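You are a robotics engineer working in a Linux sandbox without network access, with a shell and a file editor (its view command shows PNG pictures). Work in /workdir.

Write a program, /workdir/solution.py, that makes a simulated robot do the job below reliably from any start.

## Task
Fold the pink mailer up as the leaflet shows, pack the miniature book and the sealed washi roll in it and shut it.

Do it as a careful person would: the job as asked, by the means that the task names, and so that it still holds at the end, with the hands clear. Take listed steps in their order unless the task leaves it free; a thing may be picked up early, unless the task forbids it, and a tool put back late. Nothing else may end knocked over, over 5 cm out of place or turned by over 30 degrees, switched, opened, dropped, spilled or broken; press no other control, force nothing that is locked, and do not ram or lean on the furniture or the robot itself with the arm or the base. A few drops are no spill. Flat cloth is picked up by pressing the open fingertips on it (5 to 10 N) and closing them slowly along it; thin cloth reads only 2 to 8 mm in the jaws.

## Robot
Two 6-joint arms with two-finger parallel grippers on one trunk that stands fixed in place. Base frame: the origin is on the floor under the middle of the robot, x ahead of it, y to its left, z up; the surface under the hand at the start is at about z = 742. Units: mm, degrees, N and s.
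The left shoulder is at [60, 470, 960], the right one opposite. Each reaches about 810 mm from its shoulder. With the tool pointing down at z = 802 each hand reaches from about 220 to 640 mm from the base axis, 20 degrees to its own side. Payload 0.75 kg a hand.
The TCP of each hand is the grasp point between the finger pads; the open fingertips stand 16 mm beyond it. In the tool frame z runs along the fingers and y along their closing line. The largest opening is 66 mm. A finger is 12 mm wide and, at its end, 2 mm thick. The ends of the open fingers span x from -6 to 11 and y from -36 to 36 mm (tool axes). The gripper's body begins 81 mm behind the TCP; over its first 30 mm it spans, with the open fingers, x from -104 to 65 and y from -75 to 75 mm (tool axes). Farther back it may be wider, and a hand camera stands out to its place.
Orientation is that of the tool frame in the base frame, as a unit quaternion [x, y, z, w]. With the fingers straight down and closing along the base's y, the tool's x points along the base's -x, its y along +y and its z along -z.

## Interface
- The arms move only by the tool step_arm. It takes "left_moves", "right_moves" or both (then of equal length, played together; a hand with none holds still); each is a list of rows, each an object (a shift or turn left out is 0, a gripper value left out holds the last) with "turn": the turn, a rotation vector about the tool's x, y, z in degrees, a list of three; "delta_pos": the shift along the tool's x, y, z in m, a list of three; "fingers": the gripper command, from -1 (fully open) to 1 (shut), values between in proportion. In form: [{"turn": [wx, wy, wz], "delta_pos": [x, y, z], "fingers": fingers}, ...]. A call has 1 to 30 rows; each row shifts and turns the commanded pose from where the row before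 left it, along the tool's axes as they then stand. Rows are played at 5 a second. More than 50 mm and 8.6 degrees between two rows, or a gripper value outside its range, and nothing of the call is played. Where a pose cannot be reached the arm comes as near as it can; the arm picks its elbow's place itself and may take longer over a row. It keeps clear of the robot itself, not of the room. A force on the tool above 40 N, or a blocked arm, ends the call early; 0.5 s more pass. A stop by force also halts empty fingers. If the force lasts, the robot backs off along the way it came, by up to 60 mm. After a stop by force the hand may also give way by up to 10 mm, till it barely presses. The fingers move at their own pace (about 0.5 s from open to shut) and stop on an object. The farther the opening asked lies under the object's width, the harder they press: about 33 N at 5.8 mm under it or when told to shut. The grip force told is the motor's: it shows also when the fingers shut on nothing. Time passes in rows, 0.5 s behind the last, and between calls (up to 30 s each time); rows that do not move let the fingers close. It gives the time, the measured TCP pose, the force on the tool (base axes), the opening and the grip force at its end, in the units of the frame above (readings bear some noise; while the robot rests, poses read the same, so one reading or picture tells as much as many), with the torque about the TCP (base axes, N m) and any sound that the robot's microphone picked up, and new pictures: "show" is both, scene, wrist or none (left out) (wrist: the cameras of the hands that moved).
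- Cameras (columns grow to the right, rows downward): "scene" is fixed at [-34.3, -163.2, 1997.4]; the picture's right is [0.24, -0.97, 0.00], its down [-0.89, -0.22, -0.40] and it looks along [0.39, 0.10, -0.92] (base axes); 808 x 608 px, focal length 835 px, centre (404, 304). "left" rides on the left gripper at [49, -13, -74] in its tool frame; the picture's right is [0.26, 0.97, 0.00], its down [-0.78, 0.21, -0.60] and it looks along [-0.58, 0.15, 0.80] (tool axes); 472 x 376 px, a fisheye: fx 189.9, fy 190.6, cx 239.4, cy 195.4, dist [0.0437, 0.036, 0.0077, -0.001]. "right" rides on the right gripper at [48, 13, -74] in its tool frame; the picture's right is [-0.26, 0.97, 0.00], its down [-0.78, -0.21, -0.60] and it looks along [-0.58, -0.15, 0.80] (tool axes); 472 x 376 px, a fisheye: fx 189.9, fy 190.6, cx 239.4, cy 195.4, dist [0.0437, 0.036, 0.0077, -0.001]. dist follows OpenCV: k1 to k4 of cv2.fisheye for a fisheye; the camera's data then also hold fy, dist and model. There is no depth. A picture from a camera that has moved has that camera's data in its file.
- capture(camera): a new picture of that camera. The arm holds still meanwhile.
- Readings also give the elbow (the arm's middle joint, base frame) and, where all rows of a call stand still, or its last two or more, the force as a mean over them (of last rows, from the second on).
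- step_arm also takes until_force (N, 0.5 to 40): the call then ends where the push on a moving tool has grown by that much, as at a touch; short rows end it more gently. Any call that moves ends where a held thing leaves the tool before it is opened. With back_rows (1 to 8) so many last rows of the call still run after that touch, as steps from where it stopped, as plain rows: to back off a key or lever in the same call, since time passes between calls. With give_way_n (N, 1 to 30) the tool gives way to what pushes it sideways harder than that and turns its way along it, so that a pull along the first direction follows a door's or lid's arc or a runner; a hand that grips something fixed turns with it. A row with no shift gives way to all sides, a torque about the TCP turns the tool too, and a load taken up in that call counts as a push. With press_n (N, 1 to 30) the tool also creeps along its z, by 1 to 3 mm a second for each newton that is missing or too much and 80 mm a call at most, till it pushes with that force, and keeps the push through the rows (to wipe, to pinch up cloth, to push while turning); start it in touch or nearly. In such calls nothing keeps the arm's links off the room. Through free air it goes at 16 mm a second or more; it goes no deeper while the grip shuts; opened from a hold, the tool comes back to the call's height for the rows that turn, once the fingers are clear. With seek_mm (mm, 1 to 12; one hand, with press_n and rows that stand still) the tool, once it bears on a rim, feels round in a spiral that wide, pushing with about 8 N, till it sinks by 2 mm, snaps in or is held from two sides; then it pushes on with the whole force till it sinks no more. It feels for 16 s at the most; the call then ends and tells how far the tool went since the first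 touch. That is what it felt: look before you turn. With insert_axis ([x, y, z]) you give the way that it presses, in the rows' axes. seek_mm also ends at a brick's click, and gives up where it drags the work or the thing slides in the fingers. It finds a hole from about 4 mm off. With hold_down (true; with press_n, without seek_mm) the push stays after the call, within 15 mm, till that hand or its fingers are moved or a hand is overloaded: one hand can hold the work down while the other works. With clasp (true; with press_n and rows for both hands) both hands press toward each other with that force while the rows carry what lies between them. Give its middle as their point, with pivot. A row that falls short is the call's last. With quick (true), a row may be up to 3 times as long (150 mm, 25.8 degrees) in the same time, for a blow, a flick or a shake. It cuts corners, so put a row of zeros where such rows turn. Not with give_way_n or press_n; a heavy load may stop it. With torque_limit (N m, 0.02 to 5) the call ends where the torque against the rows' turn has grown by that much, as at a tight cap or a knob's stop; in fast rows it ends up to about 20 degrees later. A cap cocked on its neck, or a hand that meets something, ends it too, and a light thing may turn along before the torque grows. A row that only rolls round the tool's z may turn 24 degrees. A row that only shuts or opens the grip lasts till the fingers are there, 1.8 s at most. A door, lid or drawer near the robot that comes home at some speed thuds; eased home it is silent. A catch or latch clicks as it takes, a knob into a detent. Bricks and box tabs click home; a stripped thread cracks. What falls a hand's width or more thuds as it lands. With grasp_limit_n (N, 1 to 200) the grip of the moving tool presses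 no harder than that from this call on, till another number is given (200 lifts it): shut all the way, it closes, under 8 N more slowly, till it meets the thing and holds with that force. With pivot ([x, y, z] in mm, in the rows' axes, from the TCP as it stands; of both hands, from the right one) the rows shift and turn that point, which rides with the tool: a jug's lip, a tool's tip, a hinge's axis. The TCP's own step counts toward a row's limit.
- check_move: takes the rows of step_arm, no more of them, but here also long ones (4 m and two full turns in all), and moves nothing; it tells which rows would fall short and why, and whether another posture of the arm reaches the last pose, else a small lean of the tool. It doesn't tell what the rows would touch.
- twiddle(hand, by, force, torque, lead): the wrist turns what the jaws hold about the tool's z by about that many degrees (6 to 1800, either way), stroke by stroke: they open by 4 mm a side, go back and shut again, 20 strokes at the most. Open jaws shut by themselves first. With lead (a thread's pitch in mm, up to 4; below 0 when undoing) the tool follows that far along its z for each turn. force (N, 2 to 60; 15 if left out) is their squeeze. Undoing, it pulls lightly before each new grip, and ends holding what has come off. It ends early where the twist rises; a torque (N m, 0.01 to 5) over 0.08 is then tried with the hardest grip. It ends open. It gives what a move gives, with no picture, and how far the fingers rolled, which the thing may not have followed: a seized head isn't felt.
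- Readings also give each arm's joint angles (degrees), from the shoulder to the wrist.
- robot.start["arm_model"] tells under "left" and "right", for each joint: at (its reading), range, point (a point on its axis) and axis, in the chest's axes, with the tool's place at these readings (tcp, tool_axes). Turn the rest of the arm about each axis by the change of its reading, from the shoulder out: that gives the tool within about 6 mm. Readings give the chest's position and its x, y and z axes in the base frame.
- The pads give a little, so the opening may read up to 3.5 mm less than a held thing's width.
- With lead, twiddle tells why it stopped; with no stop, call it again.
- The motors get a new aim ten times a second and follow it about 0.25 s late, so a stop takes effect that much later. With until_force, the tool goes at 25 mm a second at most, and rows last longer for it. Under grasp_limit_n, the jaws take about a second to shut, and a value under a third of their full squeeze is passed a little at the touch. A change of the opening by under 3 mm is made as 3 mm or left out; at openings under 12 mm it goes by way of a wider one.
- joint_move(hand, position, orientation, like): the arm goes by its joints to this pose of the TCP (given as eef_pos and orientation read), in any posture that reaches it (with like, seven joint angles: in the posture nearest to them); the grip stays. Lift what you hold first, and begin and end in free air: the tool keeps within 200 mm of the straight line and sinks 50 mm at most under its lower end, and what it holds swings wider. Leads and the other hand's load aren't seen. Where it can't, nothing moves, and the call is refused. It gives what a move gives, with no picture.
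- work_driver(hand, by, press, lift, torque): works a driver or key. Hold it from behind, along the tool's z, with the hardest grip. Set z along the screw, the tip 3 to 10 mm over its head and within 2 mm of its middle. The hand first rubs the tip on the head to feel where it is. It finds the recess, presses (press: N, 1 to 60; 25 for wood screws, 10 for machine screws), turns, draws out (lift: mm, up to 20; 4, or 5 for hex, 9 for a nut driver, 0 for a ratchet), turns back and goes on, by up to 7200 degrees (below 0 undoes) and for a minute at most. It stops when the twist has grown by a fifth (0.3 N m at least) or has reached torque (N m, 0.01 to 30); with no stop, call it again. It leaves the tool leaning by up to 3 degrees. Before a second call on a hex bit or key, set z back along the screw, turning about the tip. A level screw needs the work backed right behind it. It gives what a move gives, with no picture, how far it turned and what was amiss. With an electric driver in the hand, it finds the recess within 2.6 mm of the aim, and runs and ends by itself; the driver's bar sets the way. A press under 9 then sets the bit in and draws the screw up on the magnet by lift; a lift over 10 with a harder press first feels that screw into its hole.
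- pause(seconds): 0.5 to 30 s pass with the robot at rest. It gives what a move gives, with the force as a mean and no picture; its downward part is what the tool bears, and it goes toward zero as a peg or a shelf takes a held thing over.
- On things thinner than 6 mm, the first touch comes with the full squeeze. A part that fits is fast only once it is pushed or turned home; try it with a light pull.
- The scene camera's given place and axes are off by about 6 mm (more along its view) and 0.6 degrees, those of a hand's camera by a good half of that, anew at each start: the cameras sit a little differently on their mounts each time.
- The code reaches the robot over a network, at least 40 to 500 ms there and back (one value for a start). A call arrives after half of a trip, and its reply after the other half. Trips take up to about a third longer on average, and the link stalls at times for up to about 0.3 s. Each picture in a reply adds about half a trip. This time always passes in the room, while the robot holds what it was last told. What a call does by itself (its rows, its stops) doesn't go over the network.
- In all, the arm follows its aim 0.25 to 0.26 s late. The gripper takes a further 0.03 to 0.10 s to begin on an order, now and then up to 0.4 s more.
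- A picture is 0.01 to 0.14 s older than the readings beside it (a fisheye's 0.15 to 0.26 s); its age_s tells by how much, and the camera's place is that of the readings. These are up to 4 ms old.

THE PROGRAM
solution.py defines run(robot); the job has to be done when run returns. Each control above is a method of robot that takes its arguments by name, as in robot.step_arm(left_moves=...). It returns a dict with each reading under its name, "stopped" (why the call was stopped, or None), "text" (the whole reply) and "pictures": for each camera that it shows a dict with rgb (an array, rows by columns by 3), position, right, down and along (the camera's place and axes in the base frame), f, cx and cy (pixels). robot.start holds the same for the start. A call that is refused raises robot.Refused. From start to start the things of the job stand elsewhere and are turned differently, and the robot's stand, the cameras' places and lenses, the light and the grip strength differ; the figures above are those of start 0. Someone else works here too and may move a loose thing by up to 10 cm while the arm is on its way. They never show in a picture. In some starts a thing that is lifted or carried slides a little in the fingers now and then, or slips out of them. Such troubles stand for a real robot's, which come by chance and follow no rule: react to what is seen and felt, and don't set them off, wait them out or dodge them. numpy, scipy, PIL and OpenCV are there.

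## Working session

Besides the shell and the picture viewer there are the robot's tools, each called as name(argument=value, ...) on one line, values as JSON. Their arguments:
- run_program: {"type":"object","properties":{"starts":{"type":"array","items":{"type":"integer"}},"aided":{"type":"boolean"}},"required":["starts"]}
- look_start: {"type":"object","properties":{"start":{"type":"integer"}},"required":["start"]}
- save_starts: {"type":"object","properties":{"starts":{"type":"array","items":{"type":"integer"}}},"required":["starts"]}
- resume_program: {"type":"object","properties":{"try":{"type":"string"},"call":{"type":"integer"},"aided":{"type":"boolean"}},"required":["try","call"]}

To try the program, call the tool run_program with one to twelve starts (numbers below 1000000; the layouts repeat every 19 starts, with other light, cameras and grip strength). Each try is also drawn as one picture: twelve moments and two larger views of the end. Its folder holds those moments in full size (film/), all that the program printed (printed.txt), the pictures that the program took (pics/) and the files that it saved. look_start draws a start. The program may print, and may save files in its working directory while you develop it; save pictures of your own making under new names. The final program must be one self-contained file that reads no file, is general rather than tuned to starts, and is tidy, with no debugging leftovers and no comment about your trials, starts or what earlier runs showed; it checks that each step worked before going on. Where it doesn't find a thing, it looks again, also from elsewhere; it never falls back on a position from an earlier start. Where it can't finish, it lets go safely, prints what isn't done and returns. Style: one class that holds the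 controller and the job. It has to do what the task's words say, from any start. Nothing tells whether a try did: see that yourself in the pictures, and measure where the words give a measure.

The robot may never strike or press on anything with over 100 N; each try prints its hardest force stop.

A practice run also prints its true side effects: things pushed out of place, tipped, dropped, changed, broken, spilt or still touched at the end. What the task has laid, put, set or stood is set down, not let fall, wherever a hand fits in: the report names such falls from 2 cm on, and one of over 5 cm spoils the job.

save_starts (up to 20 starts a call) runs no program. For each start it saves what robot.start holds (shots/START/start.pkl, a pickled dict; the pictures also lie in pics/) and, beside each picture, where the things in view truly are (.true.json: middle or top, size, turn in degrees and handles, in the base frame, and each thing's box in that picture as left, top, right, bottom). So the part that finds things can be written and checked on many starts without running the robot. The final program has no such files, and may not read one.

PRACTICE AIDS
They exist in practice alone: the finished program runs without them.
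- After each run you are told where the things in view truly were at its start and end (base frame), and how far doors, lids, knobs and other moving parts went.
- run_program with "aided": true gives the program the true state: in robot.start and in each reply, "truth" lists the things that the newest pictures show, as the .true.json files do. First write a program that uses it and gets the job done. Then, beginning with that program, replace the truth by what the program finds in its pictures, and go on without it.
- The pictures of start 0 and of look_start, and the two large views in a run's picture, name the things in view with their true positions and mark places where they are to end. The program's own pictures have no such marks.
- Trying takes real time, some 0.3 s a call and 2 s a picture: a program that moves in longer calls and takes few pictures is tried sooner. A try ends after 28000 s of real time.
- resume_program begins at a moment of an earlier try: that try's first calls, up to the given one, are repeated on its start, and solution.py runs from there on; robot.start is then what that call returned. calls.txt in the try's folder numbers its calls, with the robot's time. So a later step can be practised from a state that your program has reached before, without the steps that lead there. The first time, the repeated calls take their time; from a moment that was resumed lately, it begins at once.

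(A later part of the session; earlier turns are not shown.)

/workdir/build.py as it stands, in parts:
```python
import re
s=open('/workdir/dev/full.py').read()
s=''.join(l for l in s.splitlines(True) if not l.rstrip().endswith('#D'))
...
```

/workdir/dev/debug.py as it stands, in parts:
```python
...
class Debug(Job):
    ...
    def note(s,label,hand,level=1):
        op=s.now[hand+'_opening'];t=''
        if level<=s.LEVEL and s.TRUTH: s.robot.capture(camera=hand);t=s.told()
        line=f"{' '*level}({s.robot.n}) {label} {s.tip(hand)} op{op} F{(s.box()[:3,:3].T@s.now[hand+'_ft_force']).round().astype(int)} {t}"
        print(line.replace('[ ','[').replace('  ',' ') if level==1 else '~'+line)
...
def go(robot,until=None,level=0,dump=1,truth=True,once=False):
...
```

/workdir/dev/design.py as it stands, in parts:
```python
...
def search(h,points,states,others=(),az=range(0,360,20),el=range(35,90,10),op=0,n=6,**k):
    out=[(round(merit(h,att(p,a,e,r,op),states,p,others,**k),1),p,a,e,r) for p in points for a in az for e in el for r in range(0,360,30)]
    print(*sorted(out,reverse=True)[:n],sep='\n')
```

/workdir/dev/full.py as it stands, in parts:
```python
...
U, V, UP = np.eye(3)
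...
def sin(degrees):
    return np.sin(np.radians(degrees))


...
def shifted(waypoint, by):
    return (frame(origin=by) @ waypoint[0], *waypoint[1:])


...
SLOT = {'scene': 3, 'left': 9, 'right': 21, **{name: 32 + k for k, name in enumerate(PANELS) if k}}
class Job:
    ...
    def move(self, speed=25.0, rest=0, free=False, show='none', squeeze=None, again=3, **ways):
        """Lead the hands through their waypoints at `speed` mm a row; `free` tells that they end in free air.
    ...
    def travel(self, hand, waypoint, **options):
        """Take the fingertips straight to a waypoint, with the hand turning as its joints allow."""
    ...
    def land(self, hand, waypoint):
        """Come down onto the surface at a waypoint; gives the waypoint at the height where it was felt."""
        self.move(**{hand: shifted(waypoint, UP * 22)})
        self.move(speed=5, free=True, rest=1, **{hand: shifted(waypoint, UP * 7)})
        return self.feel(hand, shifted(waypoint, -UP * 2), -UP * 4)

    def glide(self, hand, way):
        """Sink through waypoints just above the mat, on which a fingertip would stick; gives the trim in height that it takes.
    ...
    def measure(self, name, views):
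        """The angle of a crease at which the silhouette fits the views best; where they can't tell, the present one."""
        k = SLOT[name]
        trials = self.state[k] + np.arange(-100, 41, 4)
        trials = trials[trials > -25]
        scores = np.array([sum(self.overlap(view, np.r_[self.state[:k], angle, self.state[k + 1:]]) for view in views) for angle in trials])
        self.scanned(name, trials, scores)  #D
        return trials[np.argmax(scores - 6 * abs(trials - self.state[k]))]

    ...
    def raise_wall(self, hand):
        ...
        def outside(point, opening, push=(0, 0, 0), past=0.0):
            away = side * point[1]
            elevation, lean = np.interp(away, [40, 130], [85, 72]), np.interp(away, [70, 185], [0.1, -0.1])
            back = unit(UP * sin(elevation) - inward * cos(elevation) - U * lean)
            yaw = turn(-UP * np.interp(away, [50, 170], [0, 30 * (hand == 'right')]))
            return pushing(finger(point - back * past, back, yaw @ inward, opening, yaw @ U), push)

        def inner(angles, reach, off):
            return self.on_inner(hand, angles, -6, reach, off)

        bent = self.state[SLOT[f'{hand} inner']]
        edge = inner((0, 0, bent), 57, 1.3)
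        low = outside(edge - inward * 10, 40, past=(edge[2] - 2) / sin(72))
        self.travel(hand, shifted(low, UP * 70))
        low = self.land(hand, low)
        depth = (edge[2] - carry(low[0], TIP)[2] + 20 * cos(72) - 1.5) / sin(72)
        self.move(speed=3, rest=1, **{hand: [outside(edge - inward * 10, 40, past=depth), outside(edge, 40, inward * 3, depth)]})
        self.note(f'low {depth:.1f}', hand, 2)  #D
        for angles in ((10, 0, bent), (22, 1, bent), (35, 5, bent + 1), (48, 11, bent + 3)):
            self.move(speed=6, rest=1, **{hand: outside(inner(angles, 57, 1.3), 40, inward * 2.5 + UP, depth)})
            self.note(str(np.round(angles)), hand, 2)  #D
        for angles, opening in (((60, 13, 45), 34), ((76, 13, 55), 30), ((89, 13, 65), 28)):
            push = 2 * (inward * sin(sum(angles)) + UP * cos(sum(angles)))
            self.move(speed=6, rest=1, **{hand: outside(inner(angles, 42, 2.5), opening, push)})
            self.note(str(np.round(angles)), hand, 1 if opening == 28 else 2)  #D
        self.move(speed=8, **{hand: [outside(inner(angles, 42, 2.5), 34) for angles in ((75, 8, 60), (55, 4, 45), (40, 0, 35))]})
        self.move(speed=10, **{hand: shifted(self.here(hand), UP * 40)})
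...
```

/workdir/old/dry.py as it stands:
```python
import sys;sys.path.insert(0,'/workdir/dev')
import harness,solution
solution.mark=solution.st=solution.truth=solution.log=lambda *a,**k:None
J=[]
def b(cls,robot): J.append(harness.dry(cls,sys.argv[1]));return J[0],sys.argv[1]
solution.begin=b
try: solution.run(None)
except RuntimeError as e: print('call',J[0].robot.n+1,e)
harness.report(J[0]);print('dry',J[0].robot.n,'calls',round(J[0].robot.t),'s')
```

```bash
cd /workdir && cat dev/debug.py && grep -n "" runs/072_start14/log.txt | sed -n '/rwall/,/roll/p' | cut -c1-260 | head -90
```

```text
import pickle,os,glob,json,traceback,sys
from full import *
from scipy.spatial import cKDTree
np.set_printoptions(precision=1,suppress=True,linewidth=200)
class Wrap:
    def __init__(s,r,n=0): s.r=r;s.start=r.start;s.Refused=r.Refused;s.n=n;s.truth={};s.heard=[]
    def __getattr__(s,k):
        f=getattr(s.r,k)
        def g(**a):
            s.n+=1;o=f(**a)
            if o.get('heard'): print(f'   <{s.n}> HEARD',o['heard'])
            for t in o.get('truth',None) or []: s.truth[t['name']]=dict(t,n=s.n)
            return o
        return g
import builtins,full
def say(*a): builtins.print(*a);log(*a)
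def log(*a):
    with open('log.txt','a') as f: builtins.print(*a,file=f)
print=log;full.print=lambda *a:(log if 'left the tool' in str(a) and 'STOPPED' in str(a) else say)(*a)
def short(n): return n.replace('pink mailer ','').replace('wall top','top').replace(' wall','').replace('lid wing','wing').replace(' flap','')
def ab(n): return n.replace('left ','L').replace('right ','R').replace('front ear','fe').replace('back ear','be').replace('outer','o').replace('inner','i').replace('top','t').replace('wing','w')
class Debug(Job):
    LEVEL=1;TRUTH=True
    def audit(s): pass
    def angles(s,fresh=1):
        return {short(k):v['now'] for k,v in s.robot.truth.items() if 'now' in v and v['n']>s.robot.n-fresh}
    def told(s,fresh=1):
        a=s.angles(fresh);m=s.robot.truth.get('pink mailer')
        skip=lambda k:abs(a[k]-s.shown.get(k,0))<2.5
        t=' '.join(f'{ab(k)}={a[k]:.0f}' for k in PANELS if k in a and not skip(k))
        s.shown.update({k:v for k,v in a.items() if not skip(k)})
        return t+(' @%.0f,%.0f y%.0f'%(*m['centre'][:2],m['yaw']+90)+(f" t{m['tilt']}" if m['tilt']>1 else '') if m and m['n']>s.robot.n-fresh else '')
    def note(s,label,hand,level=1):
        op=s.now[hand+'_opening'];t=''
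        if level<=s.LEVEL and s.TRUTH: s.robot.capture(camera=hand);t=s.told()
        line=f"{' '*level}({s.robot.n}) {label} {s.tip(hand)} op{op} F{(s.box()[:3,:3].T@s.now[hand+'_ft_force']).round().astype(int)} {t}"
        print(line.replace('[ ','[').replace('  ',' ') if level==1 else '~'+line)
    def keep(s,picture,reply):
        if not getattr(s,'dump',0): return
        p=dict(reply['pictures'][picture['name']])
        pickle.dump(dict(name=picture['name'],picture=p,now={k:v for k,v in s.now.items() if k not in('pictures','truth')},state=s.state.copy(),spread=s.spread.copy(),
                         truth={k:dict(v) for k,v in s.robot.truth.items()},n=s.robot.n,chain=s.chain,where=[f.name for f in traceback.extract_stack()[-6:-2]]),open(f'view{s.robot.n:03}{picture["name"][0]}.pkl','wb'))
    def scanned(s,*a): pass
    def looked(s,fits,creases=()):
        a=s.angles(3);d=' '.join(f'{ab(k)}{s.state[SLOT[k]]:.0f}/{a[k]:.0f}' for k in a if k in SLOT and k not in creases and abs(s.state[SLOT[k]]-a[k])>8)
        who=[f.name for f in traceback.extract_stack()][-3]
        c=' '.join(f"{ab(k)}:{s.state[SLOT[k]]:.0f}/{a.get(k,np.nan):.0f}" for k in creases)
        m=s.robot.truth.get('pink mailer');e=s.state[:3]-[*m['centre'][:2],m['yaw']+90] if m else 0
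        print(f' ({s.robot.n}) {who}',c,'n'+','.join(str(f[0]) for f in fits),'e%.0f,%.0f,%.0f'%tuple(e) if m else '',s.told(3),'| off '+d if d else '')
    def peek(s,hand):
        s.view(hand)
        if s.TRUTH: s.view('scene')
        print(f' ({s.robot.n}) after',traceback.extract_stack()[-2].name,s.told(2))
    def found(s,label,name,score,place):
        t=[v for k,v in s.robot.truth.items() if k.endswith(name) and 'centre' in v and ('miniature' in k or 'washi' in k)]
        print(f' ({s.robot.n})',label,name,round(score,2),np.array(place),*((t[0]['centre'],t[0]['yaw'],t[0]['tilt']) if t else ()))
    def mark(s,name):
        r=s.robot;s.now=r.pause(seconds=.5)
        d={k:v for k,v in s.__dict__.items() if k not in('robot','now')}
        key=f"{s.now['clock']}_{s.now['left_eef_pos']}_{s.now['right_eef_pos']}".replace(' ','')
        pickle.dump((name,r.n,d),open(f'/workdir/marks/{key}.pkl','wb'));print('MARK',name,'call',r.n,'t',round(s.now['clock']));builtins.print(name,r.n,end='; ')
def begin(robot,cls=Debug):
    s=robot.start
    if s['clock']==0:
        j=cls(Wrap(robot));j.shown={};return j,None
    def dist(f):
        c,l,r=map(eval,os.path.basename(f)[:-4].split('_'))
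        return abs(c-s['clock'])*3+np.linalg.norm(np.r_[l,r]-np.r_[s['left_eef_pos'],s['right_eef_pos']])
    f=min(glob.glob('/workdir/marks/*.pkl'),key=dist)
    name,n,d=pickle.load(open(f,'rb'));print('RESUME',name,round(dist(f),1))
    j=cls.__new__(cls);j.__dict__.update(d);j.robot=Wrap(robot,n);j.now=s
    return j,name
NAMES='cal aside bend lift crease rears lears lwall rwall roll book rflaps lflaps close'.split()
def go(robot,until=None,level=0,dump=1,truth=True,once=False):
    j,at=begin(robot);j.LEVEL=level;j.dump=dump;j.TRUTH=truth
    for name,(_,*step) in list(zip(NAMES,j.stages()))[NAMES.index(at) if at else 0:]:
        if name!=at and name!=NAMES[0]: j.mark(name)
        if name==until: break
        if once:
            try: step[0](*step[1:])
            except RuntimeError as e: say('FAILED',e,[f.name for f in traceback.extract_tb(e.__traceback__)][1:]);break
        elif not j.attempt(*step): say('GAVE UP at',name);break
    j.robot.capture(camera='scene');j.shown={};say('END',j.told())
def trace(j,hand='right',scene=False):
    """Print the truth after every move."""
    old=j.move
    def move(*a,**k):
        old(*a,**k);j.robot.capture(camera='scene' if scene else hand)
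        print(f'  ({j.robot.n})',traceback.extract_stack()[-2].name,traceback.extract_stack()[-2].lineno,*[f"{h[0]}{j.tip(h)} F{np.round(j.now[h+'_ft_force'])}" for h in HANDS if h in k],j.told())
    j.move=move
174:MARK rwall call 409 t 705
175: (414) held [-55.1 35.2 37.4] op1.8 F[-2 3 0] 
176: (417) hold  n201,94 e-2,-1,-1  @366,-102 y0 
177: (422) drag  n193,100 e-2,-1,-0  @368,-69 y0 
178:~  (428) low 22.0 [   6.4 -195.3    5.7] op41.8 F[ -9 -16  15] 
179:~  (429) [10.  0. 22.] [   9.4 -189.3   26.1] op41.4 F[ -2 -11   0] 
180:~  (430) [22.  1. 22.] [   8.8 -167.5   53.5] op40.3 F[ 1 -5  1] 
181:~  (431) [35.  5. 23.] [   1.6 -138.5   74.9] op40.0 F[ 1  0 -4] 
182:~  (432) [48. 11. 25.] [  -0.1 -106.8   94.3] op40.0 F[ 1  0 -3] 
183:~  (433) [60 13 45] [ -7.  -82.2 100. ] op34.2 F[-2 -4  1] 
184:~  (434) [76 13 55] [-10.  -51.9  92.8] op31.0 F[-3 -4  0] 
185: (435) [89 13 65] [-10.2 -31.2 78. ] op28.1 F[-3 -4 1] 
186: (440) fold Ro:-8/nan n196,172 e-2,-1,-1 Ri=21 @370,-66 y2 | off Ri30/21
187:~  (445) low 26.2 [   2.2 -175.7    8.9] op40.0 F[-3 -2  4] 
188:~  (446) [10.  0. 30.] [   2.2 -167.    28.5] op40.0 F[-1  0 -4] 
189:~  (447) [22.  1. 30.] [   1.9 -153.3   51.7] op40.0 F[ 1  1 -5] 
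190:~  (448) [35.  5. 31.] [   2.  -129.8   75.2] op40.0 F[ 0  1 -3] 
191:~  (449) [48. 11. 33.] [  0.1 -97.9  90.4] op40.0 F[ 1  0 -4] 
192:~  (450) [60 13 45] [ -4.9 -80.9 101.6] op32.8 F[ 0  0 -4] 
193:~  (451) [76 13 55] [ -8.5 -51.5  92.6] op29.9 F[-3 -4  0] 
194: (452) [89 13 65] [-9.4 -32.1 77.8] op27.0 F[-3 -5 1] 
195: (457) fold Ro:-12/nan n180,170 e-2,-1,0 Ri=14 @370,-66 y1 | off Ri27/14
196:Trouble: the right outer panel does not stay folded.
197: (469) attempt  n291,143,117 e-3,-1,0  @370,-66 y1 | off Ro-12/0 Ri27/14
198: (473) held [-55.3 36.1 37.6] op2.2 F[-3 4 3] 
199: (476) hold  n184,111 e-3,-1,-1  @369,-66 y2 | off Ro-12/0 Ri26/14
200:~  (482) low 23.9 [   4.  -179.4    8.8] op40.0 F[-2 -3  4] 
201:~  (483) [10.  0. 26.] [   2.5 -170.9   27.7] op40.0 F[ 0  0 -4] 
202:~  (484) [22.  1. 26.] [   2.5 -158.4   51.8] op40.0 F[ 1  1 -2] 
203:~  (485) [35.  5. 27.] [   1.1 -135.6   74.3] op40.0 F[ 0  0 -4] 
204:~  (486) [48. 11. 29.] [  -0.4 -103.1   93. ] op40.0 F[ 1  1 -3] 
205:~  (487) [60 13 45] [ -5.5 -81.7 102.2] op33.8 F[-3 -3  0] 
206:~  (488) [76 13 55] [ -8.5 -52.5  92.8] op31.0 F[-3 -4  1] 
207: (489) [89 13 65] [-9.8 -32.9 78.5] op27.7 F[-3 -4 1] 
208: (494) fold Ro:-12/nan n191,170 e-3,-1,-0  @369,-66 y2 | off Ri26/13
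209:~  (499) low 23.9 [   1.7 -177.7    9. ] op40.0 F[-3 -3  4] 
210:~  (500) [10.  0. 26.] [   2.1 -171.1   29.3] op40.0 F[ 0  0 -5] 
211:~  (501) [22.  1. 26.] [   2.2 -158.2   51.4] op40.0 F[ 0  1 -4] 
212:~  (502) [35.  5. 27.] [   2.4 -135.5   75.6] op40.0 F[ 1  0 -3] 
213:~  (503) [48. 11. 29.] [   1.  -102.6   93.9] op40.0 F[ 2  2 -3] 
214:~  (504) [60 13 45] [ -5.3 -81.8 102.4] op33.8 F[-3 -2 -1] 
215:~  (505) [76 13 55] [ -8.8 -53.4  93. ] op31.0 F[-1 -1  1] 
216: (506) [89 13 65] [-10.2 -32.6 77.8] op28.1 F[-3 -4 1] 
217: (511) fold Ro:-12/nan n181,170 e-3,-1,-0  @369,-66 y2 | off Ri26/12
218:Trouble: the right outer panel does not stay folded.
219: (523) attempt  n287,162,118 e-3,-1,-0 Lt=90 Li=90 @366,-63 y2 | off Ro-12/0 Ri25/12 Li99/90 Lt78/90
220: (527) held [-54.3 35.  37.9] op2.2 F[-2 4 2] 
221: (530) hold  n186,114 e-3,-1,-0  @366,-63 y2 | off Ro-11/0 Ri25/12 Li99/90 Lt78/90
222:~  (536) low 23.5 [   5.7 -190.     8.1] op41.4 F[ -8 -11  13] 
223:~  (537) [10.  0. 25.] [   2.8 -172.3   28.3] op40.3 F[ 0  0 -3] 
224:~  (538) [22.  1. 25.] [   2.2 -159.8   51.2] op40.3 F[ 0  0 -4] 
225:~  (539) [35.  5. 26.] [   1.9 -137.5   75.9] op40.3 F[ 1  0 -3] 
226:~  (540) [48. 11. 28.] [  -0.2 -105.4   92.8] op40.3 F[ 1  1 -3] 
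227:~  (541) [60 13 45] [ -5.5 -83.  100.5] op34.2 F[-3 -3  0] 
228:~  (542) [76 13 55] [ -8.4 -52.9  93.3] op31.3 F[-4 -4  1] 
229: (543) [89 13 65] [-8.8 -33.  78.5] op28.1 F[-4 -4 0] 
230: (548) fold Ro:-7/nan n200,183 e-3,-2,-1  @366,-62 y3 | off Ri22/12 Li99/90 Lt77/90
231:~  (553) low 21.5 [   5.1 -192.2    6. ] op41.4 F[ -6 -12   9] 
232:~  (554) [10.  0. 22.] [   6.  -183.9   27.2] op40.7 F[-1 -6 -1] 
233:~  (555) [22.  1. 22.] [   5.5 -166.6   52. ] op40.3 F[ 0 -2 -2] 
234:~  (556) [35.  5. 23.] [   4.3 -144.6   76. ] op40.3 F[ 1 -1 -4] 
235:~  (557) [48. 11. 25.] [   1.7 -111.8   95.9] op40.3 F[ 1 -1 -2] 
236:~  (558) [60 13 45] [ -3.4 -84.6 101.8] op34.6 F[-3 -4  1] 
237:~  (559) [76 13 55] [ -6.2 -54.2  95.4] op31.7 F[-3 -4  2] 
238: (560) [89 13 65] [-7.8 -32.2 81. ] op28.4 F[-3 -4 2] 
239: (565) fold Ro:40/nan n203,194 e-3,-1,-0 Ri=32 @366,-61 y3 | off Li99/90 Lt77/90
240:~  (568) (60, 3, 40) [   1.6 -122.    63.8] op0.0 F[-2  0  2] 
241:~  (569) (76, 6, 42) [   0.6 -102.7   69.4] op0.0 F[-2 -2  4] 
242:~  (570) (90, 10, 45) [ -0.7 -85.   70.6] op0.0 F[-4 -6  5] 
243:~  (571) (90, 35, 50) [ -5.7 -72.3  65.3] op0.0 F[-1 -3  9] 
244: (572) (90, 75, 45) [-5.8 -69.9 60.2] op0.0 F[1 -2 18] 
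245: (573) (90, 92, 40) [-5.7 -69.4 60.1] op0.0 F[1 -1 22] 
246: (577) fold Rt:50/50 n225,114 e-3,-1,-0 Ro=50 Rt=50 @366,-61 y3 | off Ri43/33 Li99/90 Lt76/90
247:~  (580) 55 [  -1.3 -126.2   57. ] op61.9 F[-3 -4  2] 
248:~  (581) 72 [  -1.7 -104.5   64.9] op61.9 F[-1 -3  1] 
249:~  (582) 90 [ -2.5 -82.9  66.9] op62.3 F[ -4 -10   5] 
250:~  (583) (92.5, 52, 50, 40, 24) [ -3.6 -72.   60.4] op51.5 F[-8 -9  6] 
251:~  (584) (89.5, 50, 44, 0, 15) [ -3.6 -65.2  51. ] op43.6 F[-4 -6  2] 
252:~  (585) (89.5, 36, 40, 0, 10) [ -0.2 -67.   38.3] op38.5 F[-4 -5  3] 
253:   STOPPED stopped in row 4 (right hand): the held thing left the tool; the commanded pose is now the
254:~  (588) (89.5, 23, 33, 0, 8) [  0.5 -70.7  23.1] op31.7 F[-2 -4  2] 
255:~  (589) (89.5, 14, 27, 0, 8) [  0.8 -72.7  16.2] op26.6 F[0 0 5] 
256: (590) pinched [-0.3 -82.2 17.2] op8.3 F[4 6 -4] 
257:~  (591) drag 0 [ -0.7 -82.4  17.1] op8.6 F[ 4  4 -5] 
258:~  (592) drag 8 [ -0.9 -82.2  16.2] op8.6 F[ 0  2 14] 
259:   <593> HEARD click, click
260:~  (593) drag 14 [ -1.2 -82.3  11.9] op8.6 F[ 3  3 17] 
261: (598) side_wall Ro:90/90 n214,130 e-3,-2,-0 Rfe=90 Rbe=90 Ro=90 Rt=81 Ri=98 @369,-58 y5 | off Li100/90 Lt74/90
262: (603) drag  n210,133 e-0,-3,-0  @374,-6 y-2 | off Li100/90 Lt73/90
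263: (609) let_go  n323,109,161 e-1,-2,-1  @375,-7 y-2 | off Li100/90 Lt72/90
```

```bash
cd /workdir && for d in runs/07[012]_start*; do echo $d; grep -h " low " $d/log.txt | cut -c1-230; done
```

```text
runs/070_start0
runs/071_start10
~  (352) low 11.8 [ -7.7 186.    7.7] op38.9 F[-3  5  1] 
~  (423) low 19.9 [   4.  -192.6    6.4] op41.8 F[ -9 -13  14] 
runs/071_start11
~  (370) low 11.8 [ -8.  185.2   8.3] op40.2 F[-4  6  2] 
~  (442) low 19.0 [   4.1 -193.1    6.2] op40.2 F[ -8 -12  12] 
runs/071_start12
runs/071_start7
~  (347) low 11.5 [ -6.7 187.4   7.1] op41.3 F[-5  6  2] 
~  (418) low 23.5 [   4.2 -191.5    7.8] op42.1 F[ -8 -14  11] 
~  (435) low 13.5 [   4.3 -193.2    6.1] op41.3 F[-6 -9  6] 
runs/071_start8
runs/071_start9
~  (348) low 9.4 [ -7.9 187.6   8.8] op40.1 F[-4  6  3] 
~  (421) low 17.9 [   5.9 -193.4    4.7] op40.1 F[ -8 -12  13] 
runs/072_start12
~  (320) low 12.1 [ -7.1 185.7   9.4] op40.0 F[-4  6  2] 
~  (391) low 21.5 [   6.3 -193.6    5.2] op39.8 F[ -8 -13  13] 
runs/072_start13
~  (352) low 12.9 [ -6.5 185.5   7.8] op38.8 F[-1  4  2] 
~  (426) low 17.7 [   2.8 -194.     7.3] op40.1 F[ -7 -12   8] 
runs/072_start14
~  (356) low 13.0 [ -6.8 185.3   8.9] op40.3 F[-3  6  2] 
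~  (428) low 22.0 [   6.4 -195.3    5.7] op41.8 F[ -9 -16  15] 
~  (445) low 26.2 [   2.2 -175.7    8.9] op40.0 F[-3 -2  4] 
~  (482) low 23.9 [   4.  -179.4    8.8] op40.0 F[-2 -3  4] 
~  (499) low 23.9 [   1.7 -177.7    9. ] op40.0 F[-3 -3  4] 
~  (536) low 23.5 [   5.7 -190.     8.1] op41.4 F[ -8 -11  13] 
~  (553) low 21.5 [   5.1 -192.2    6. ] op41.4 F[ -6 -12   9] 
runs/072_start15
~  (352) low 14.3 [ -7.9 185.7   8.5] op40.1 F[-4  6  2] 
~  (423) low 20.3 [   3.1 -193.9    5.5] op40.4 F[ -9 -14  11] 
runs/072_start16
~  (348) low 10.6 [ -8.2 188.7   8.1] op40.9 F[-4  7  2] 
~  (420) low 17.1 [   3.3 -193.2    5.7] op41.9 F[ -5 -10   8] 
runs/072_start17
~  (351) low 13.0 [ -6.6 185.6   9.2] op41.5 F[-3  5  2] 
~  (424) low 20.3 [   4.4 -193.7    5.6] op41.2 F[ -9 -12  10] 
runs/072_start18
~  (352) low 9.3 [ -6.5 187.3   8.6] op41.8 F[-2  6  2] 
~  (425) low 18.2 [   5.3 -192.5    5.7] op41.8 F[ -8 -12   8] 
runs/072_start8
~  (355) low 12.0 [ -8.2 187.4   7.9] op41.4 F[-4  6  2] 
~  (425) low 17.9 [   3.4 -193.     6.4] op41.9 F[ -7 -10   7] 
```

```bash
cd /workdir && for d in runs/071_start7 runs/072_start12 runs/072_start15 runs/072_start17 runs/072_start8; do echo $d; grep -h -A4 " low " $d/log.txt | cut -c1-120; done
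```

```text
runs/071_start7
~  (347) low 11.5 [ -6.7 187.4   7.1] op41.3 F[-5  6  2] 
~  (348) [10.  0. 12.] [ -6.1 180.4  29.2] op41.0 F[ 1  0 -5] 
~  (349) [22.  1. 12.] [ -7.5 170.7  53.1] op41.0 F[ 0  1 -5] 
~  (350) [35.  5. 13.] [ -7.7 151.6  79.8] op41.0 F[ 0  1 -4] 
~  (351) [48. 11. 15.] [ -6.8 125.  101.1] op41.0 F[-2  5  1] 
--
~  (418) low 23.5 [   4.2 -191.5    7.8] op42.1 F[ -8 -14  11] 
~  (419) [10.  0. 26.] [   1.2 -171.8   29.1] op40.2 F[ 0  0 -4] 
~  (420) [22.  1. 26.] [   0.9 -159.9   51.5] op40.2 F[ 0  0 -4] 
~  (421) [35.  5. 27.] [   1.3 -136.    75.4] op40.2 F[ 0  0 -3] 
~  (422) [48. 11. 29.] [  -0.7 -105.8   91.3] op40.2 F[ 1 -1 -3] 
--
~  (435) low 13.5 [   4.3 -193.2    6.1] op41.3 F[-6 -9  6] 
~  (436) [10.  0. 14.] [   4.1 -184.6   28.5] op40.2 F[ 0 -2 -4] 
~  (437) [22.  1. 14.] [   3.9 -172.4   52.8] op40.2 F[-1 -1 -4] 
~  (438) [35.  5. 15.] [   3.9 -151.7   78.9] op40.2 F[ 2  0 -3] 
~  (439) [48. 11. 17.] [   2.7 -121.8  100.1] op40.2 F[ 1  0 -3] 
runs/072_start12
~  (320) low 12.1 [ -7.1 185.7   9.4] op40.0 F[-4  6  2] 
~  (321) [10.  0. 14.] [ -7.3 179.1  31.3] op39.8 F[ 0  0 -3] 
~  (322) [22.  1. 14.] [ -8.3 168.7  55.5] op39.8 F[ 0 -1 -5] 
~  (323) [35.  5. 15.] [ -8.8 149.6  81.9] op39.8 F[ 0  0 -5] 
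~  (324) [48. 11. 17.] [ -8.8 120.8 103.8] op39.8 F[-4  6  0] 
--
~  (391) low 21.5 [   6.3 -193.6    5.2] op39.8 F[ -8 -13  13] 
~  (392) [10.  0. 21.] [   6.6 -185.    26.3] op39.2 F[-1 -7 -1] 
~  (393) [22.  1. 21.] [   5.9 -167.5   50.6] op38.4 F[ 2 -2 -2] 
~  (394) [35.  5. 22.] [   4.5 -145.3   75. ] op38.4 F[ 1 -2 -3] 
~  (395) [48. 11. 24.] [   2.1 -113.2   93.9] op38.4 F[ 0  0 -3] 
runs/072_start15
~  (352) low 14.3 [ -7.9 185.7   8.5] op40.1 F[-4  6  2] 
~  (353) [10.  0. 15.] [ -7.6 180.   29.4] op39.8 F[ 0  0 -5] 
~  (354) [22.  1. 15.] [ -8.8 168.2  54.7] op39.8 F[ 2 -2 -4] 
~  (355) [35.  5. 16.] [ -8.6 149.   78.6] op39.8 F[ 1  0 -4] 
~  (356) [48. 11. 18.] [ -8.4 120.  101.6] op39.8 F[-2  4  1] 
--
~  (423) low 20.3 [   3.1 -193.9    5.5] op40.4 F[ -9 -14  11] 
~  (424) [10.  0. 21.] [   5.3 -185.6   26.5] op39.6 F[-1 -6  0] 
~  (425) [22.  1. 21.] [   4.9 -167.4   52. ] op38.9 F[ 2 -2 -3] 
~  (426) [35.  5. 22.] [   3.2 -145.2   75.2] op38.9 F[ 2 -1 -2] 
~  (427) [48. 11. 24.] [   0.3 -113.2   94.1] op39.0 F[ 0 -1 -2] 
runs/072_start17
~  (351) low 13.0 [ -6.6 185.6   9.2] op41.5 F[-3  5  2] 
~  (352) [10.  0. 14.] [ -7.2 178.7  29.6] op41.2 F[ 1  0 -3] 
~  (353) [22.  1. 14.] [ -7.9 169.5  52.7] op41.2 F[ 1  1 -5] 
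~  (354) [35.  5. 15.] [ -8.5 149.3  78.8] op41.2 F[ 1  0 -3] 
~  (355) [48. 11. 17.] [ -8.4 120.5 102.1] op41.2 F[-4  6  0] 
--
~  (424) low 20.3 [   4.4 -193.7    5.6] op41.2 F[ -9 -12  10] 
~  (425) [10.  0. 21.] [   5.5 -185.7   26. ] op40.6 F[-1 -8  0] 
~  (426) [22.  1. 21.] [   4.9 -168.7   50.8] op40.0 F[ 1 -1 -3] 
~  (427) [35.  5. 22.] [   3.8 -145.6   75.8] op40.0 F[ 2 -1 -2] 
~  (428) [48. 11. 24.] [   1.3 -114.5   94.6] op40.0 F[-1 -1 -2] 
runs/072_start8
~  (355) low 12.0 [ -8.2 187.4   7.9] op41.4 F[-4  6  2] 
~  (356) [10.  0. 13.] [ -8.4 181.9  27.4] op41.2 F[-1  2 -3] 
~  (357) [22.  1. 13.] [ -8.6 171.7  53. ] op41.0 F[ 0  2 -4] 
~  (358) [35.  5. 14.] [ -8.9 151.7  78.7] op41.0 F[ 0  0 -5] 
~  (359) [48. 11. 16.] [ -9.2 122.1 102.7] op41.1 F[-3  6  0] 
--
~  (425) low 17.9 [   3.4 -193.     6.4] op41.9 F[ -7 -10   7] 
~  (426) [10.  0. 19.] [   4.8 -184.6   27.4] op41.0 F[-2 -5 -1] 
~  (427) [22.  1. 19.] [   4.4 -169.7   51.6] op40.4 F[-1 -3 -4] 
~  (428) [35.  5. 20.] [   3.9 -147.5   76.5] op40.4 F[ 0 -2 -4] 
~  (429) [48. 11. 22.] [   1.5 -115.8   96.2] op40.4 F[ 0 -1 -3] 
```

```bash
cd /workdir && grep -h "corner\|glide" runs/07[12]_start*/log.txt | cut -c1-100 | awk '/corner/ || NR<14' | head -50; grep -h "Ri=\|Ri:\|Li:" runs/07[12]_start*/log.txt | grep "fold" | grep -v "Ro:\|Rt:\|Lo:\|Lt:" | cut -c1-90 | head -40
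```

```text
~  (131) glide 37.0 trim 0.6 [  98.4 -126.5   36.4] op65.9 F[-5 -1  3] 
~  (132) glide 35.0 trim 0.2 [  99.  -109.5   35.3] op65.9 F[-4 -2  2] 
~  (133) glide 33.2 trim 0.5 [ 97.9 -95.6  32.9] op65.9 F[-4 -2  3] 
~  (134) glide 31.7 trim 1.0 [ 98.2 -84.5  31.2] op65.9 F[-3 -3  3] 
~  (135) glide 30.6 trim 0.9 [ 99.7 -76.5  30.8] op65.9 F[-4 -2  3] 
~  (136) corner 3.0 86.5 [ 99.9 -67.5  29.7] op65.9 F[-4 -8  3] 
~  (164) glide 36.2 trim 2.1 [ -98.6 -127.6   34.1] op65.9 F[-2 -2  2] 
~  (165) glide 34.2 trim 2.7 [ -98.1 -110.8   33.4] op65.9 F[-2 -2  3] 
~  (166) glide 32.4 trim 2.7 [-98.1 -96.6  32.5] op65.9 F[-2 -2  2] 
~  (167) glide 30.9 trim 1.5 [-97.5 -85.6  32.1] op65.9 F[-2 -3  2] 
~  (168) glide 29.8 trim 1.6 [-98.1 -77.   29.7] op65.9 F[-2 -2  3] 
~  (169) corner 2.1 86.2 [-97.6 -67.3  28.5] op65.9 F[-1 -8  2] 
~  (131) glide 37.0 trim -0.4 [  98.  -125.7   37.4] op65.8 F[-4 -2  3] 
~  (136) corner 3.0 85.8 [ 98.  -66.9  29.2] op66.1 F[-3 -5  0] 
~  (169) corner 1.8 86.1 [-97.7 -67.2  28.5] op66.1 F[-2 -5  2] 
~  (136) corner 2.0 85.7 [ 98.5 -66.8  28.7] op65.9 F[-4 -7  0] 
~  (169) corner 1.9 85.8 [-96.1 -66.8  28.7] op65.9 F[-2 -7  6] 
~  (136) corner 0.0 85.0 [ 98.  -66.1  26.2] op66.1 F[-4 -6  2] 
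~  (169) corner 1.1 84.9 [-98.4 -66.   28.3] op66.1 F[-3 -5  2] 
~  (136) corner 1.5 85.7 [100.2 -66.8  28. ] op66.0 F[-4 -6  2] 
~  (169) corner 1.3 85.4 [-96.9 -66.5  27.9] op66.0 F[-1 -5  1] 
~  (136) corner 5.0 86.9 [ 99.2 -68.   31.7] op66.0 F[-5 -7  3] 
~  (169) corner 3.6 86.8 [-97.3 -67.9  29.5] op65.6 F[ -4 -10   8] 
~  (140) corner 0.9 86.3 [ 98.3 -67.4  27.8] op65.9 F[-2 -7  2] 
~  (173) corner 1.8 86.7 [-97.5 -67.8  27.9] op65.9 F[-1 -5  1] 
~  (136) corner 1.5 86.1 [ 99.9 -67.2  28.3] op66.0 F[-5 -6  2] 
~  (169) corner 2.4 86.6 [-94.6 -67.7  28.8] op66.0 F[ -3 -10   9] 
~  (136) corner 1.4 86.7 [ 99.  -67.7  28.2] op66.0 F[-4 -7  4] 
~  (169) corner 1.6 86.2 [-96.4 -67.2  28.5] op66.0 F[-2 -8  5] 
~  (140) corner 0.7 86.0 [ 99.  -67.1  27.7] op66.0 F[-4 -4  0] 
~  (173) corner 1.5 86.1 [-98.3 -67.1  28.3] op66.0 F[-3 -6  3] 
~  (140) corner 0.8 87.2 [ 99.8 -68.3  27.8] op66.1 F[-5 -7  4] 
~  (173) corner 1.6 86.1 [-97.1 -67.2  28.4] op66.1 F[-3 -7  3] 
~  (143) corner 2.6 86.8 [ 99.8 -67.9  29.4] op65.9 F[-6 -7  5] 
~  (176) corner 1.7 85.4 [-96.3 -66.5  28.8] op66.0 F[-2 -9  4] 
 (79) fold Li:12/12 n223,199,109 e-3,-4,-1 Li=12 @361,-83 y-2 
 (91) fold Ri:19/17 n204,205,61 e-2,-4,-1 Ri=17 @359,-75 y-1 
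 (79) fold Li:14/12 n225,219,106 e-4,3,0 Li=12 @375,-99 y-1 
 (91) fold Ri:18/18 n203,224,89 e-4,3,0 Ri=18 @375,-94 y-1 
 (79) fold Li:10/12 n194,197,116 e4,-2,0 Li=12 @358,-90 y-3 
 (91) fold Ri:20/20 n199,190,60 e3,-3,-1 Ri=20 @359,-85 y-2 
 (79) fold Li:10/10 n211,194,120 e-4,-5,-0 Li=10 @367,-83 y-2 
 (91) fold Ri:16/12 n195,193,51 e-4,-4,-1 Ri=12 @366,-76 y-1 
 (79) fold Li:14/14 n232,205,109 e0,-3,-1 Li=14 @363,-97 y1 
 (91) fold Ri:17/19 n207,212,70 e-1,-2,-1 Ri=19 @365,-93 y0 
 (79) fold Li:14/13 n227,220,120 e1,8,2 Li=13 @370,-102 y-3 
 (91) fold Ri:21/23 n202,222,63 e0,8,1 Ri=23 @371,-98 y-2 
 (148) fold back:47/46 n206,80 e1,9,1 back=46 Ri=20 @370,-90 y-3 
 (83) fold Li:14/13 n217,201,116 e-4,0,-0 Li=13 @370,-98 y-1 
 (95) fold Ri:17/18 n206,193,73 e-3,0,-1 Ri=18 @370,-94 y-1 
 (79) fold Li:14/15 n213,222,77 e-0,1,-0 Li=15 @371,-97 y-1 
 (91) fold Ri:17/18 n206,224,72 e-1,1,0 Ri=18 @370,-93 y-1 
 (79) fold Li:14/11 n233,195,116 e2,3,1 Li=11 @354,-95 y-4 
 (91) fold Ri:16/16 n205,203,57 e2,3,0 Ri=16 @355,-91 y-4 
 (83) fold Li:14/13 n230,209,119 e-1,-1,-0 Li=13 @369,-98 y1 
 (95) fold Ri:17/18 n217,213,96 e-1,-1,0 Ri=18 @370,-92 y0 
 (83) fold Li:13/11 n228,216,124 e1,2,0 Li=11 @366,-96 y-1 
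 (95) fold Ri:17/18 n208,220,70 e1,2,0 Ri=18 @365,-91 y-1 
 (86) fold Li:14/12 n167,197,123 e4,-2,-0 Li=12 @362,-94 y-1 
 (98) fold Ri:17/19 n156,182,66 e4,-2,-0 Ri=19 @362,-88 y-1 
```

```bash
cd /workdir && python3 - <<'E'
s=open('dev/full.py').read()
old=s[s.index("        bent = self.state[SLOT[f'{hand} inner']]\n"):s.index("        self.note(f'low {depth:.1f}', hand, 2)  #D\n")]
new='''        def beside(away, z):
            return outside(np.array([-6, side * away, z]), 40)

        bent = np.clip(self.state[SLOT[f'{hand} inner']], 11, 21)
        edge, start = inner((0, 0, bent), 57, 1.3), beside(219, 2)
        self.travel(hand, shifted(start, UP * 70))
        z = 4.5 + self.land(hand, start)[0][2, 3] - start[0][2, 3]
        self.move(speed=5, rest=1, **{hand: beside(222, z + 9)})
        trim = self.glide(hand, [beside(219, z + 5), beside(215, z + 2), beside(211, z)])
        depth = (edge[2] - z) / sin(72)
        self.move(speed=3, rest=1, **{hand: shifted(outside(edge, 40, inward * 3, depth), UP * trim)})
'''
s=s.replace(old,new)
s=s.replace("        trials = trials[trials > -25]\n","        trials = trials[trials > (-25 if 'ear' in name else -4)]\n")
open('dev/full.py','w').write(s)
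E
grep MARK runs/072_start14/log.txt | tr '\n' ';'; echo; grep MARK runs/071_start7/log.txt | tr '\n' ';'
cat > solution.py <<'E'
import sys; sys.path.insert(0,'/workdir/dev')
from debug import *
def run(robot): go(robot, until='roll', level=1)
E
export OMP_NUM_THREADS=1; python3 dry.py 0 5 2>&1 | tail -8
```

```text
MARK aside call 10 t 28;MARK bend call 34 t 64;MARK lift call 96 t 179;MARK crease call 190 t 346;MARK rears call 267 t 471;MARK lears call 305 t 526;MARK lwall call 351 t 597;MARK rwall call 409 t 705;MARK roll call 610 t 1074;MARK book call 642 t 1134;MARK rflaps call 674 t 1190;MARK lflaps call 714 t 1267;MARK close call 745 t 1322;
MARK aside call 10 t 27;MARK bend call 34 t 62;MARK lift call 92 t 169;MARK crease call 186 t 327;MARK rears call 263 t 445;MARK lears call 301 t 495;MARK lwall call 342 t 556;MARK rwall call 399 t 659;MARK roll call 489 t 817;MARK book call 523 t 882;MARK rflaps call 557 t 936;MARK lflaps call 597 t 1009;MARK close call 628 t 1060;lever l x min (184, 0) n 2
seat_wall hands min (10, 0) n 2
calls 457 time 891
```

resume_program(try="runs/072_start14", call=351, aided=true)

```text
start 14: the program ran to its end; ended at 856 s after 150 calls; force stops 0; side effects: none; picture: runs/073_start14/film.png
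truly, at the start (base frame, mm): pink mailer middle [336.0, 109.0, 743.0], turned -108.0 degrees; miniature book middle [468.0, -152.0, 751.0], turned 114.0 degrees; pink mailer inside top [339.0, 108.0, 745.0], turned -108.0 degrees; sealed washi roll middle [546.0, 258.0, 750.0], turned -86.0 degrees; pink mailer right back ear middle [381.0, -19.0, 743.0], turned to 0.0 degrees (shut 90.0, open 0.0); pink mailer right wall top middle [290.0, -34.0, 743.0], turned to 0.0 degrees (shut 90.0, open 0.0); pink mailer right outer wall middle [300.0, -3.0, 743.0], turned to -0.0 degrees (shut 90.0, open 0.0); folded blue t-shirt middle [369.0, 420.0, 773.0], turned -89.0 degrees; pink mailer right inner wall middle [280.0, -65.0, 743.0], turned to 0.0 degrees (shut 90.0, open 0.0); pink mailer right lid wing middle [464.0, -35.0, 743.0], turned to 0.0 degrees (shut 90.0, open 0.0); pink mailer left inner wall middle [391.0, 284.0, 743.0], turned to 0.0 degrees (shut 90.0, open 0.0); folded blue t-shirt middle [379.0, 424.0, 752.0], turned -91.0 degrees; pink mailer left wall top middle [382.0, 253.0, 743.0], turned to 0.0 degrees (shut 90.0, open 0.0); pink mailer back wall middle [415.0, 84.0, 743.0], turned to -0.0 degrees (shut 90.0, open 0.0); pink mailer right front ear middle [224.0, 31.0, 743.0], turned to -0.0 degrees (shut 90.0, open 0.0); pink mailer left outer wall middle [372.0, 222.0, 743.0], turned to -0.0 degrees (shut 90.0, open 0.0)
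truly, at the end (base frame, mm): pink mailer middle [377.0, -5.0, 743.0], turned -91.0 degrees; miniature book middle [275.0, -432.0, 749.0], turned 90.0 degrees; pink mailer inside top [381.0, -5.0, 745.0], turned -91.0 degrees; sealed washi roll middle [546.0, 258.0, 750.0], turned -86.0 degrees; pink mailer left wall top middle [378.0, 80.0, 803.0], turned to 80.2 degrees (shut 90.0, open 0.0); pink mailer left front ear middle [348.0, 80.0, 772.0], turned to 89.5 degrees (shut 90.0, open 0.0); pink mailer left outer wall middle [379.0, 83.0, 773.0], turned to 89.6 degrees (shut 90.0, open 0.0); pink mailer left inner wall middle [378.0, 76.0, 775.0], turned to 99.0 degrees (shut 90.0, open 0.0); pink mailer left lid wing middle [434.0, 92.0, 855.0], turned to 0.2 degrees (shut 90.0, open 0.0); pink mailer left back ear middle [409.0, 79.0, 772.0], turned to 89.5 degrees (shut 90.0, open 0.0); pink mailer right lid wing middle [430.0, -105.0, 855.0], turned to 1.2 degrees (shut 90.0, open 0.0); pink mailer right wall top middle [375.0, -90.0, 803.0], turned to 80.8 degrees (shut 90.0, open 0.0); pink mailer front wall middle [323.0, -4.0, 773.0], turned to 90.1 degrees (shut 90.0, open 0.0); pink mailer right outer wall middle [375.0, -94.0, 773.0], turned to 89.6 degrees (shut 90.0, open 0.0); pink mailer lid middle [432.0, -6.0, 855.0], turned to -0.4 degrees (shut 90.0, open 0.0); pink mailer right front ear middle [345.0, -90.0, 772.0], turned to 89.5 degrees (shut 90.0, open 0.0)
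truly, parts that move: pink mailer right back ear turns from 90 (shut) to 0 (open) degrees: 0 at the start, -29.1 to 172 on the way, 89.5 at the end; pink mailer right wall top turns from 90 (shut) to 0 (open) degrees: 0 at the start, -1.9 to 98.3 on the way, 80.8 at the end; pink mailer right outer wall turns from 90 (shut) to 0 (open) degrees: -0 at the start, -6.3 to 90.5 on the way, 89.6 at the end; pink mailer right inner wall turns from 90 (shut) to 0 (open) degrees: 0 at the start, -0.1 to 109.6 on the way, 98.5 at the end; pink mailer right lid wing turns from 90 (shut) to 0 (open) degrees: 0 at the start, 0 to 4.3 on the way, 1.2 at the end; pink mailer left inner wall turns from 90 (shut) to 0 (open) degrees: 0 at the start, -0.1 to 109.6 on the way, 99 at the end; pink mailer left wall top turns from 90 (shut) to 0 (open) degrees: 0 at the start, 0 to 93.2 on the way, 80.2 at the end; pink mailer back wall turns from 90 (shut) to 0 (open) degrees: -0 at the start, -0 to 149.3 on the way, 89.4 at the end
rwall 415; roll 500; END front=90 Lfe=90 Lbe=90 Lo=90 Lt=80 Li=99 Rfe=90 Ro=90 Rt=81 @377,-5 y-1
```

```bash
cd /workdir; grep -h -B3 -A9 " low " runs/073_start14/log.txt | cut -c1-150
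```

```text
~  (357) glide 13.4 trim -0.5 [ -4.4 201.9  13.9] op40.0 F[-4  3  1] 
~  (358) glide 10.4 trim -1.3 [ -4.1 197.   11.2] op40.0 F[-2  3  2] 
~  (359) glide 8.4 trim -0.2 [ -4.9 193.2   7.4] op40.0 F[-3  3  2] 
~  (360) low 11.7 [ -6.4 186.3   9.6] op40.3 F[-3  5  2] 
~  (361) [10.  0. 14.] [ -7.3 180.7  29. ] op40.3 F[ 1  1 -4] 
~  (362) [22.  1. 14.] [ -8.1 170.6  53.5] op40.3 F[ 1 -1 -4] 
~  (363) [35.  5. 15.] [ -7.8 151.3  79. ] op40.3 F[ 0  0 -4] 
~  (364) [48. 11. 17.] [ -8.2 122.1 102.8] op40.3 F[-4  5  0] 
~  (365) [60 13 45] [ -7.2  86.2 101.1] op34.6 F[-4  7  1] 
~  (366) [76 13 55] [-7.3 56.8 94.1] op31.7 F[-3  9  1] 
 (368) [89 13 65] [-3.7 37.2 80.1] op28.8 F[-5 10 2] Lo=90 Lt=34 Li=35 @368,-104 y0
 (373) fold Lo:44/nan n236,107 e-2,-1,-0 Lt=14 Li=16 @368,-104 y0 | off Li41/16 Lt0/14
~  (377) (60, 3, 40) [  1.7 122.2  64.6] op0.0 F[-2  3  2] 
--
~  (436) glide 13.5 trim 0.8 [   4.6 -202.6   12.7] op40.0 F[-2 -1  2] 
~  (437) glide 10.5 trim 1.0 [   4.8 -198.9   10.3] op40.0 F[-3 -1  1] 
~  (438) glide 8.5 trim 1.2 [   4.6 -195.1    8.3] op40.0 F[-4 -1  2] 
~  (439) low 17.0 [   6.2 -193.     7.9] op41.4 F[ -5 -11   3] 
~  (440) [10.  0. 21.] [   6.7 -182.5   31.2] op40.3 F[ 1 -4 -2] 
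~  (441) [22.  1. 21.] [   5.1 -167.9   54.2] op40.3 F[ 2 -2 -3] 
~  (442) [35.  5. 22.] [   3.9 -145.2   79.7] op40.3 F[ 2 -1 -3] 
~  (443) [48. 11. 24.] [   1.6 -111.6   99.7] op40.3 F[ 1  0 -2] 
~  (444) [60 13 45] [ -3.6 -83.9 100.5] op34.6 F[-3 -5  2] 
~  (445) [76 13 55] [ -6.8 -53.6  94.3] op31.7 F[-2 -4  2] 
 (447) [89 13 65] [-8.4 -32.4 79.4] op28.4 F[-3 -4 3] Ro=88 Rt=12 Ri=67 @368,-69 y0
 (452) fold Ro:40/nan n201,204 e-2,-0,0 Rt=1 Ri=34 @368,-69 y0 
~  (455) (60, 3, 40) [   3.3 -121.8   63.7] op0.0 F[-1 -2  2] 
```

```bash
cd /workdir && python3 - <<'E'
import glob,re
for f in sorted(glob.glob('runs/0[67]*_start*/log.txt')):
    last={}
    for l in open(f):
        m=re.search(r'\((\d+)\) (find|near|inside) (book|roll) ([\d.]+) \[(.*?)\] \[(.*?)\]',l)
        if m and m[2]!='inside':
            p=[float(x) for x in m[6].replace(',',' ').split()]
            if m[2]=='near' and m[3] in last and abs(p[0]-last[m[3]][0])+abs(p[1]-last[m[3]][1])>6: print(f,l.strip(),'was',last[m[3]])
            last[m[3]]=p
E
grep -h "inside" runs/07[12]_start*/log.txt | cut -c1-110 | head -30; grep -h " down \| taken " runs/072_start*/log.txt | sed 's/F\[.*//' | awk '{print $2,$NF}' | tr '\n' ' '
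```

```text
runs/063_start4/log.txt (19) near book 0.79 [ 429.  -344.    37.5] [428.0, -343.0, 751.0] 38.0 0 was [502.0, -374.0, 751.0]
runs/064_start1/log.txt (509) near book 0.66 [ 358. -425.  -90.] [363.0, -421.0, 749.0] -90.0 0 was [270.0, -426.0, 749.0]
runs/067_start6/log.txt (19) near book 0.56 [ 561. -315.  -90.] [560.0, -317.0, 751.0] -89.0 0 was [522.0, -271.0, 751.0]
 (480) inside roll 0.0 [375.   -7.8   0. ] [553.0, 236.0, 750.0] -68.0 0
 (510) inside roll 0.82 [376.1 -35.3   0. ] [378.0, -29.0, 753.0] 47.0 0
 (514) inside book 0.26 [402.1 -57.3  -3. ] [282.0, -426.0, 749.0] 92.0 0
 (544) inside book 0.85 [376.5  22.3  88.5] [377.0, 28.0, 754.0] -91.0 0
 (499) inside roll 0.02 [340.3  55.    0. ] [563.0, 112.0, 750.0] -103.0 0
 (529) inside roll 0.58 [381.1 -34.8   0. ] [384.0, -37.0, 753.0] -45.0 0
 (533) inside book 0.25 [447.1 -76.8 -10.5] [273.0, -434.0, 751.0] 90.0 0
 (563) inside book 0.84 [381.4  22.1  87. ] [386.0, 20.0, 754.0] -93.0 0
 (491) inside roll 0.0 [377.2  -8.5   0. ] [584.0, 242.0, 750.0] -70.0 0
 (521) inside roll 0.73 [380.4 -38.1   0. ] [376.0, -35.0, 753.0] 19.0 0
 (525) inside book 0.3 [356.4 -62.1  88.5] [269.0, -430.0, 749.0] 90.0 0
 (555) inside book 0.83 [378.3  22.8 -90. ] [373.0, 25.0, 754.0] -89.0 0
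 (478) inside roll 0.0 [378.   -6.4   0. ] [521.0, 274.0, 750.0] -79.0 0
 (508) inside roll 0.77 [379.9 -34.5   0. ] [383.0, -29.0, 753.0] 101.0 0
 (512) inside book 0.27 [395.9 -59.5  87. ] [279.0, -429.0, 749.0] -89.0 0
 (542) inside book 0.79 [380.8  28.3  88.5] [383.0, 32.0, 754.0] 90.0 0
 (478) inside roll 0.72 [377.5 -35.6   0. ] [376.0, -32.0, 753.0] 28.0 0
 (510) inside book 0.8 [378.1  26.2  88.5] [375.0, 30.0, 754.0] -90.0 0
 (512) inside roll 0.87 [379.  -40.8   0. ] [378.0, -48.0, 753.0] 47.0 0
 (544) inside book 0.84 [378.4  22.3  87. ] [379.0, 13.0, 754.0] 87.0 0
 (640) inside roll 0.8 [376.3 -37.5   0. ] [379.0, -37.0, 753.0] 92.0 0
 (672) inside book 0.81 [376.8  21.1  87. ] [380.0, 23.0, 754.0] -92.0 0
 (512) inside roll 0.79 [374.9 -34.6   0. ] [375.0, -35.0, 753.0] 50.0 0
 (544) inside book 0.88 [381.   24.2  88.5] [382.0, 24.0, 754.0] 89.0 0
 (506) inside roll 0.79 [373.6 -36.5   0. ] [371.0, -38.0, 753.0] 67.0 0
 (538) inside book 0.83 [377.9  22.7  87. ] [376.0, 21.0, 754.0] 87.0 0
 (512) inside roll 0.88 [379.5 -37.1   0. ] [380.0, -36.0, 753.0] 26.0 0
 (544) inside book 0.86 [381.9  26.   88.5] [382.0, 28.0, 754.0] -91.0 0
 (510) inside roll 0.74 [377.6 -35.6   0. ] [376.0, -36.0, 753.0] -17.0 0
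 (542) inside book 0.85 [378.8  25.5  88.5] [376.0, 25.0, 754.0] 88.0 0
taken op51.2 down op51.2 taken op46.8 down op46.8 taken op51.2 down op51.2 taken op51.3 down op51.3 taken op46.9 down op46.9 taken op51.3 down op51.3 taken op51.1 down op51.1 taken op46.8 down op46.8 taken op51.1 down op51.1 taken op51.4 down op51.4 taken op46.9 down op46.8 taken op51.6 down op51.6 taken op51.3 down op51.3 taken op46.9 down op46.9 taken op51.3 down op51.3 taken op51.1 down op51.1 taken op46.8 down op46.8 taken op51.5 down op51.5 taken op51.3 down op51.3 taken op47.0 down op47.0 taken op51.3 down op51.3 taken op51.3 down op51.3 taken op46.8 down op46.8 taken op51.3 down op51.3 
```

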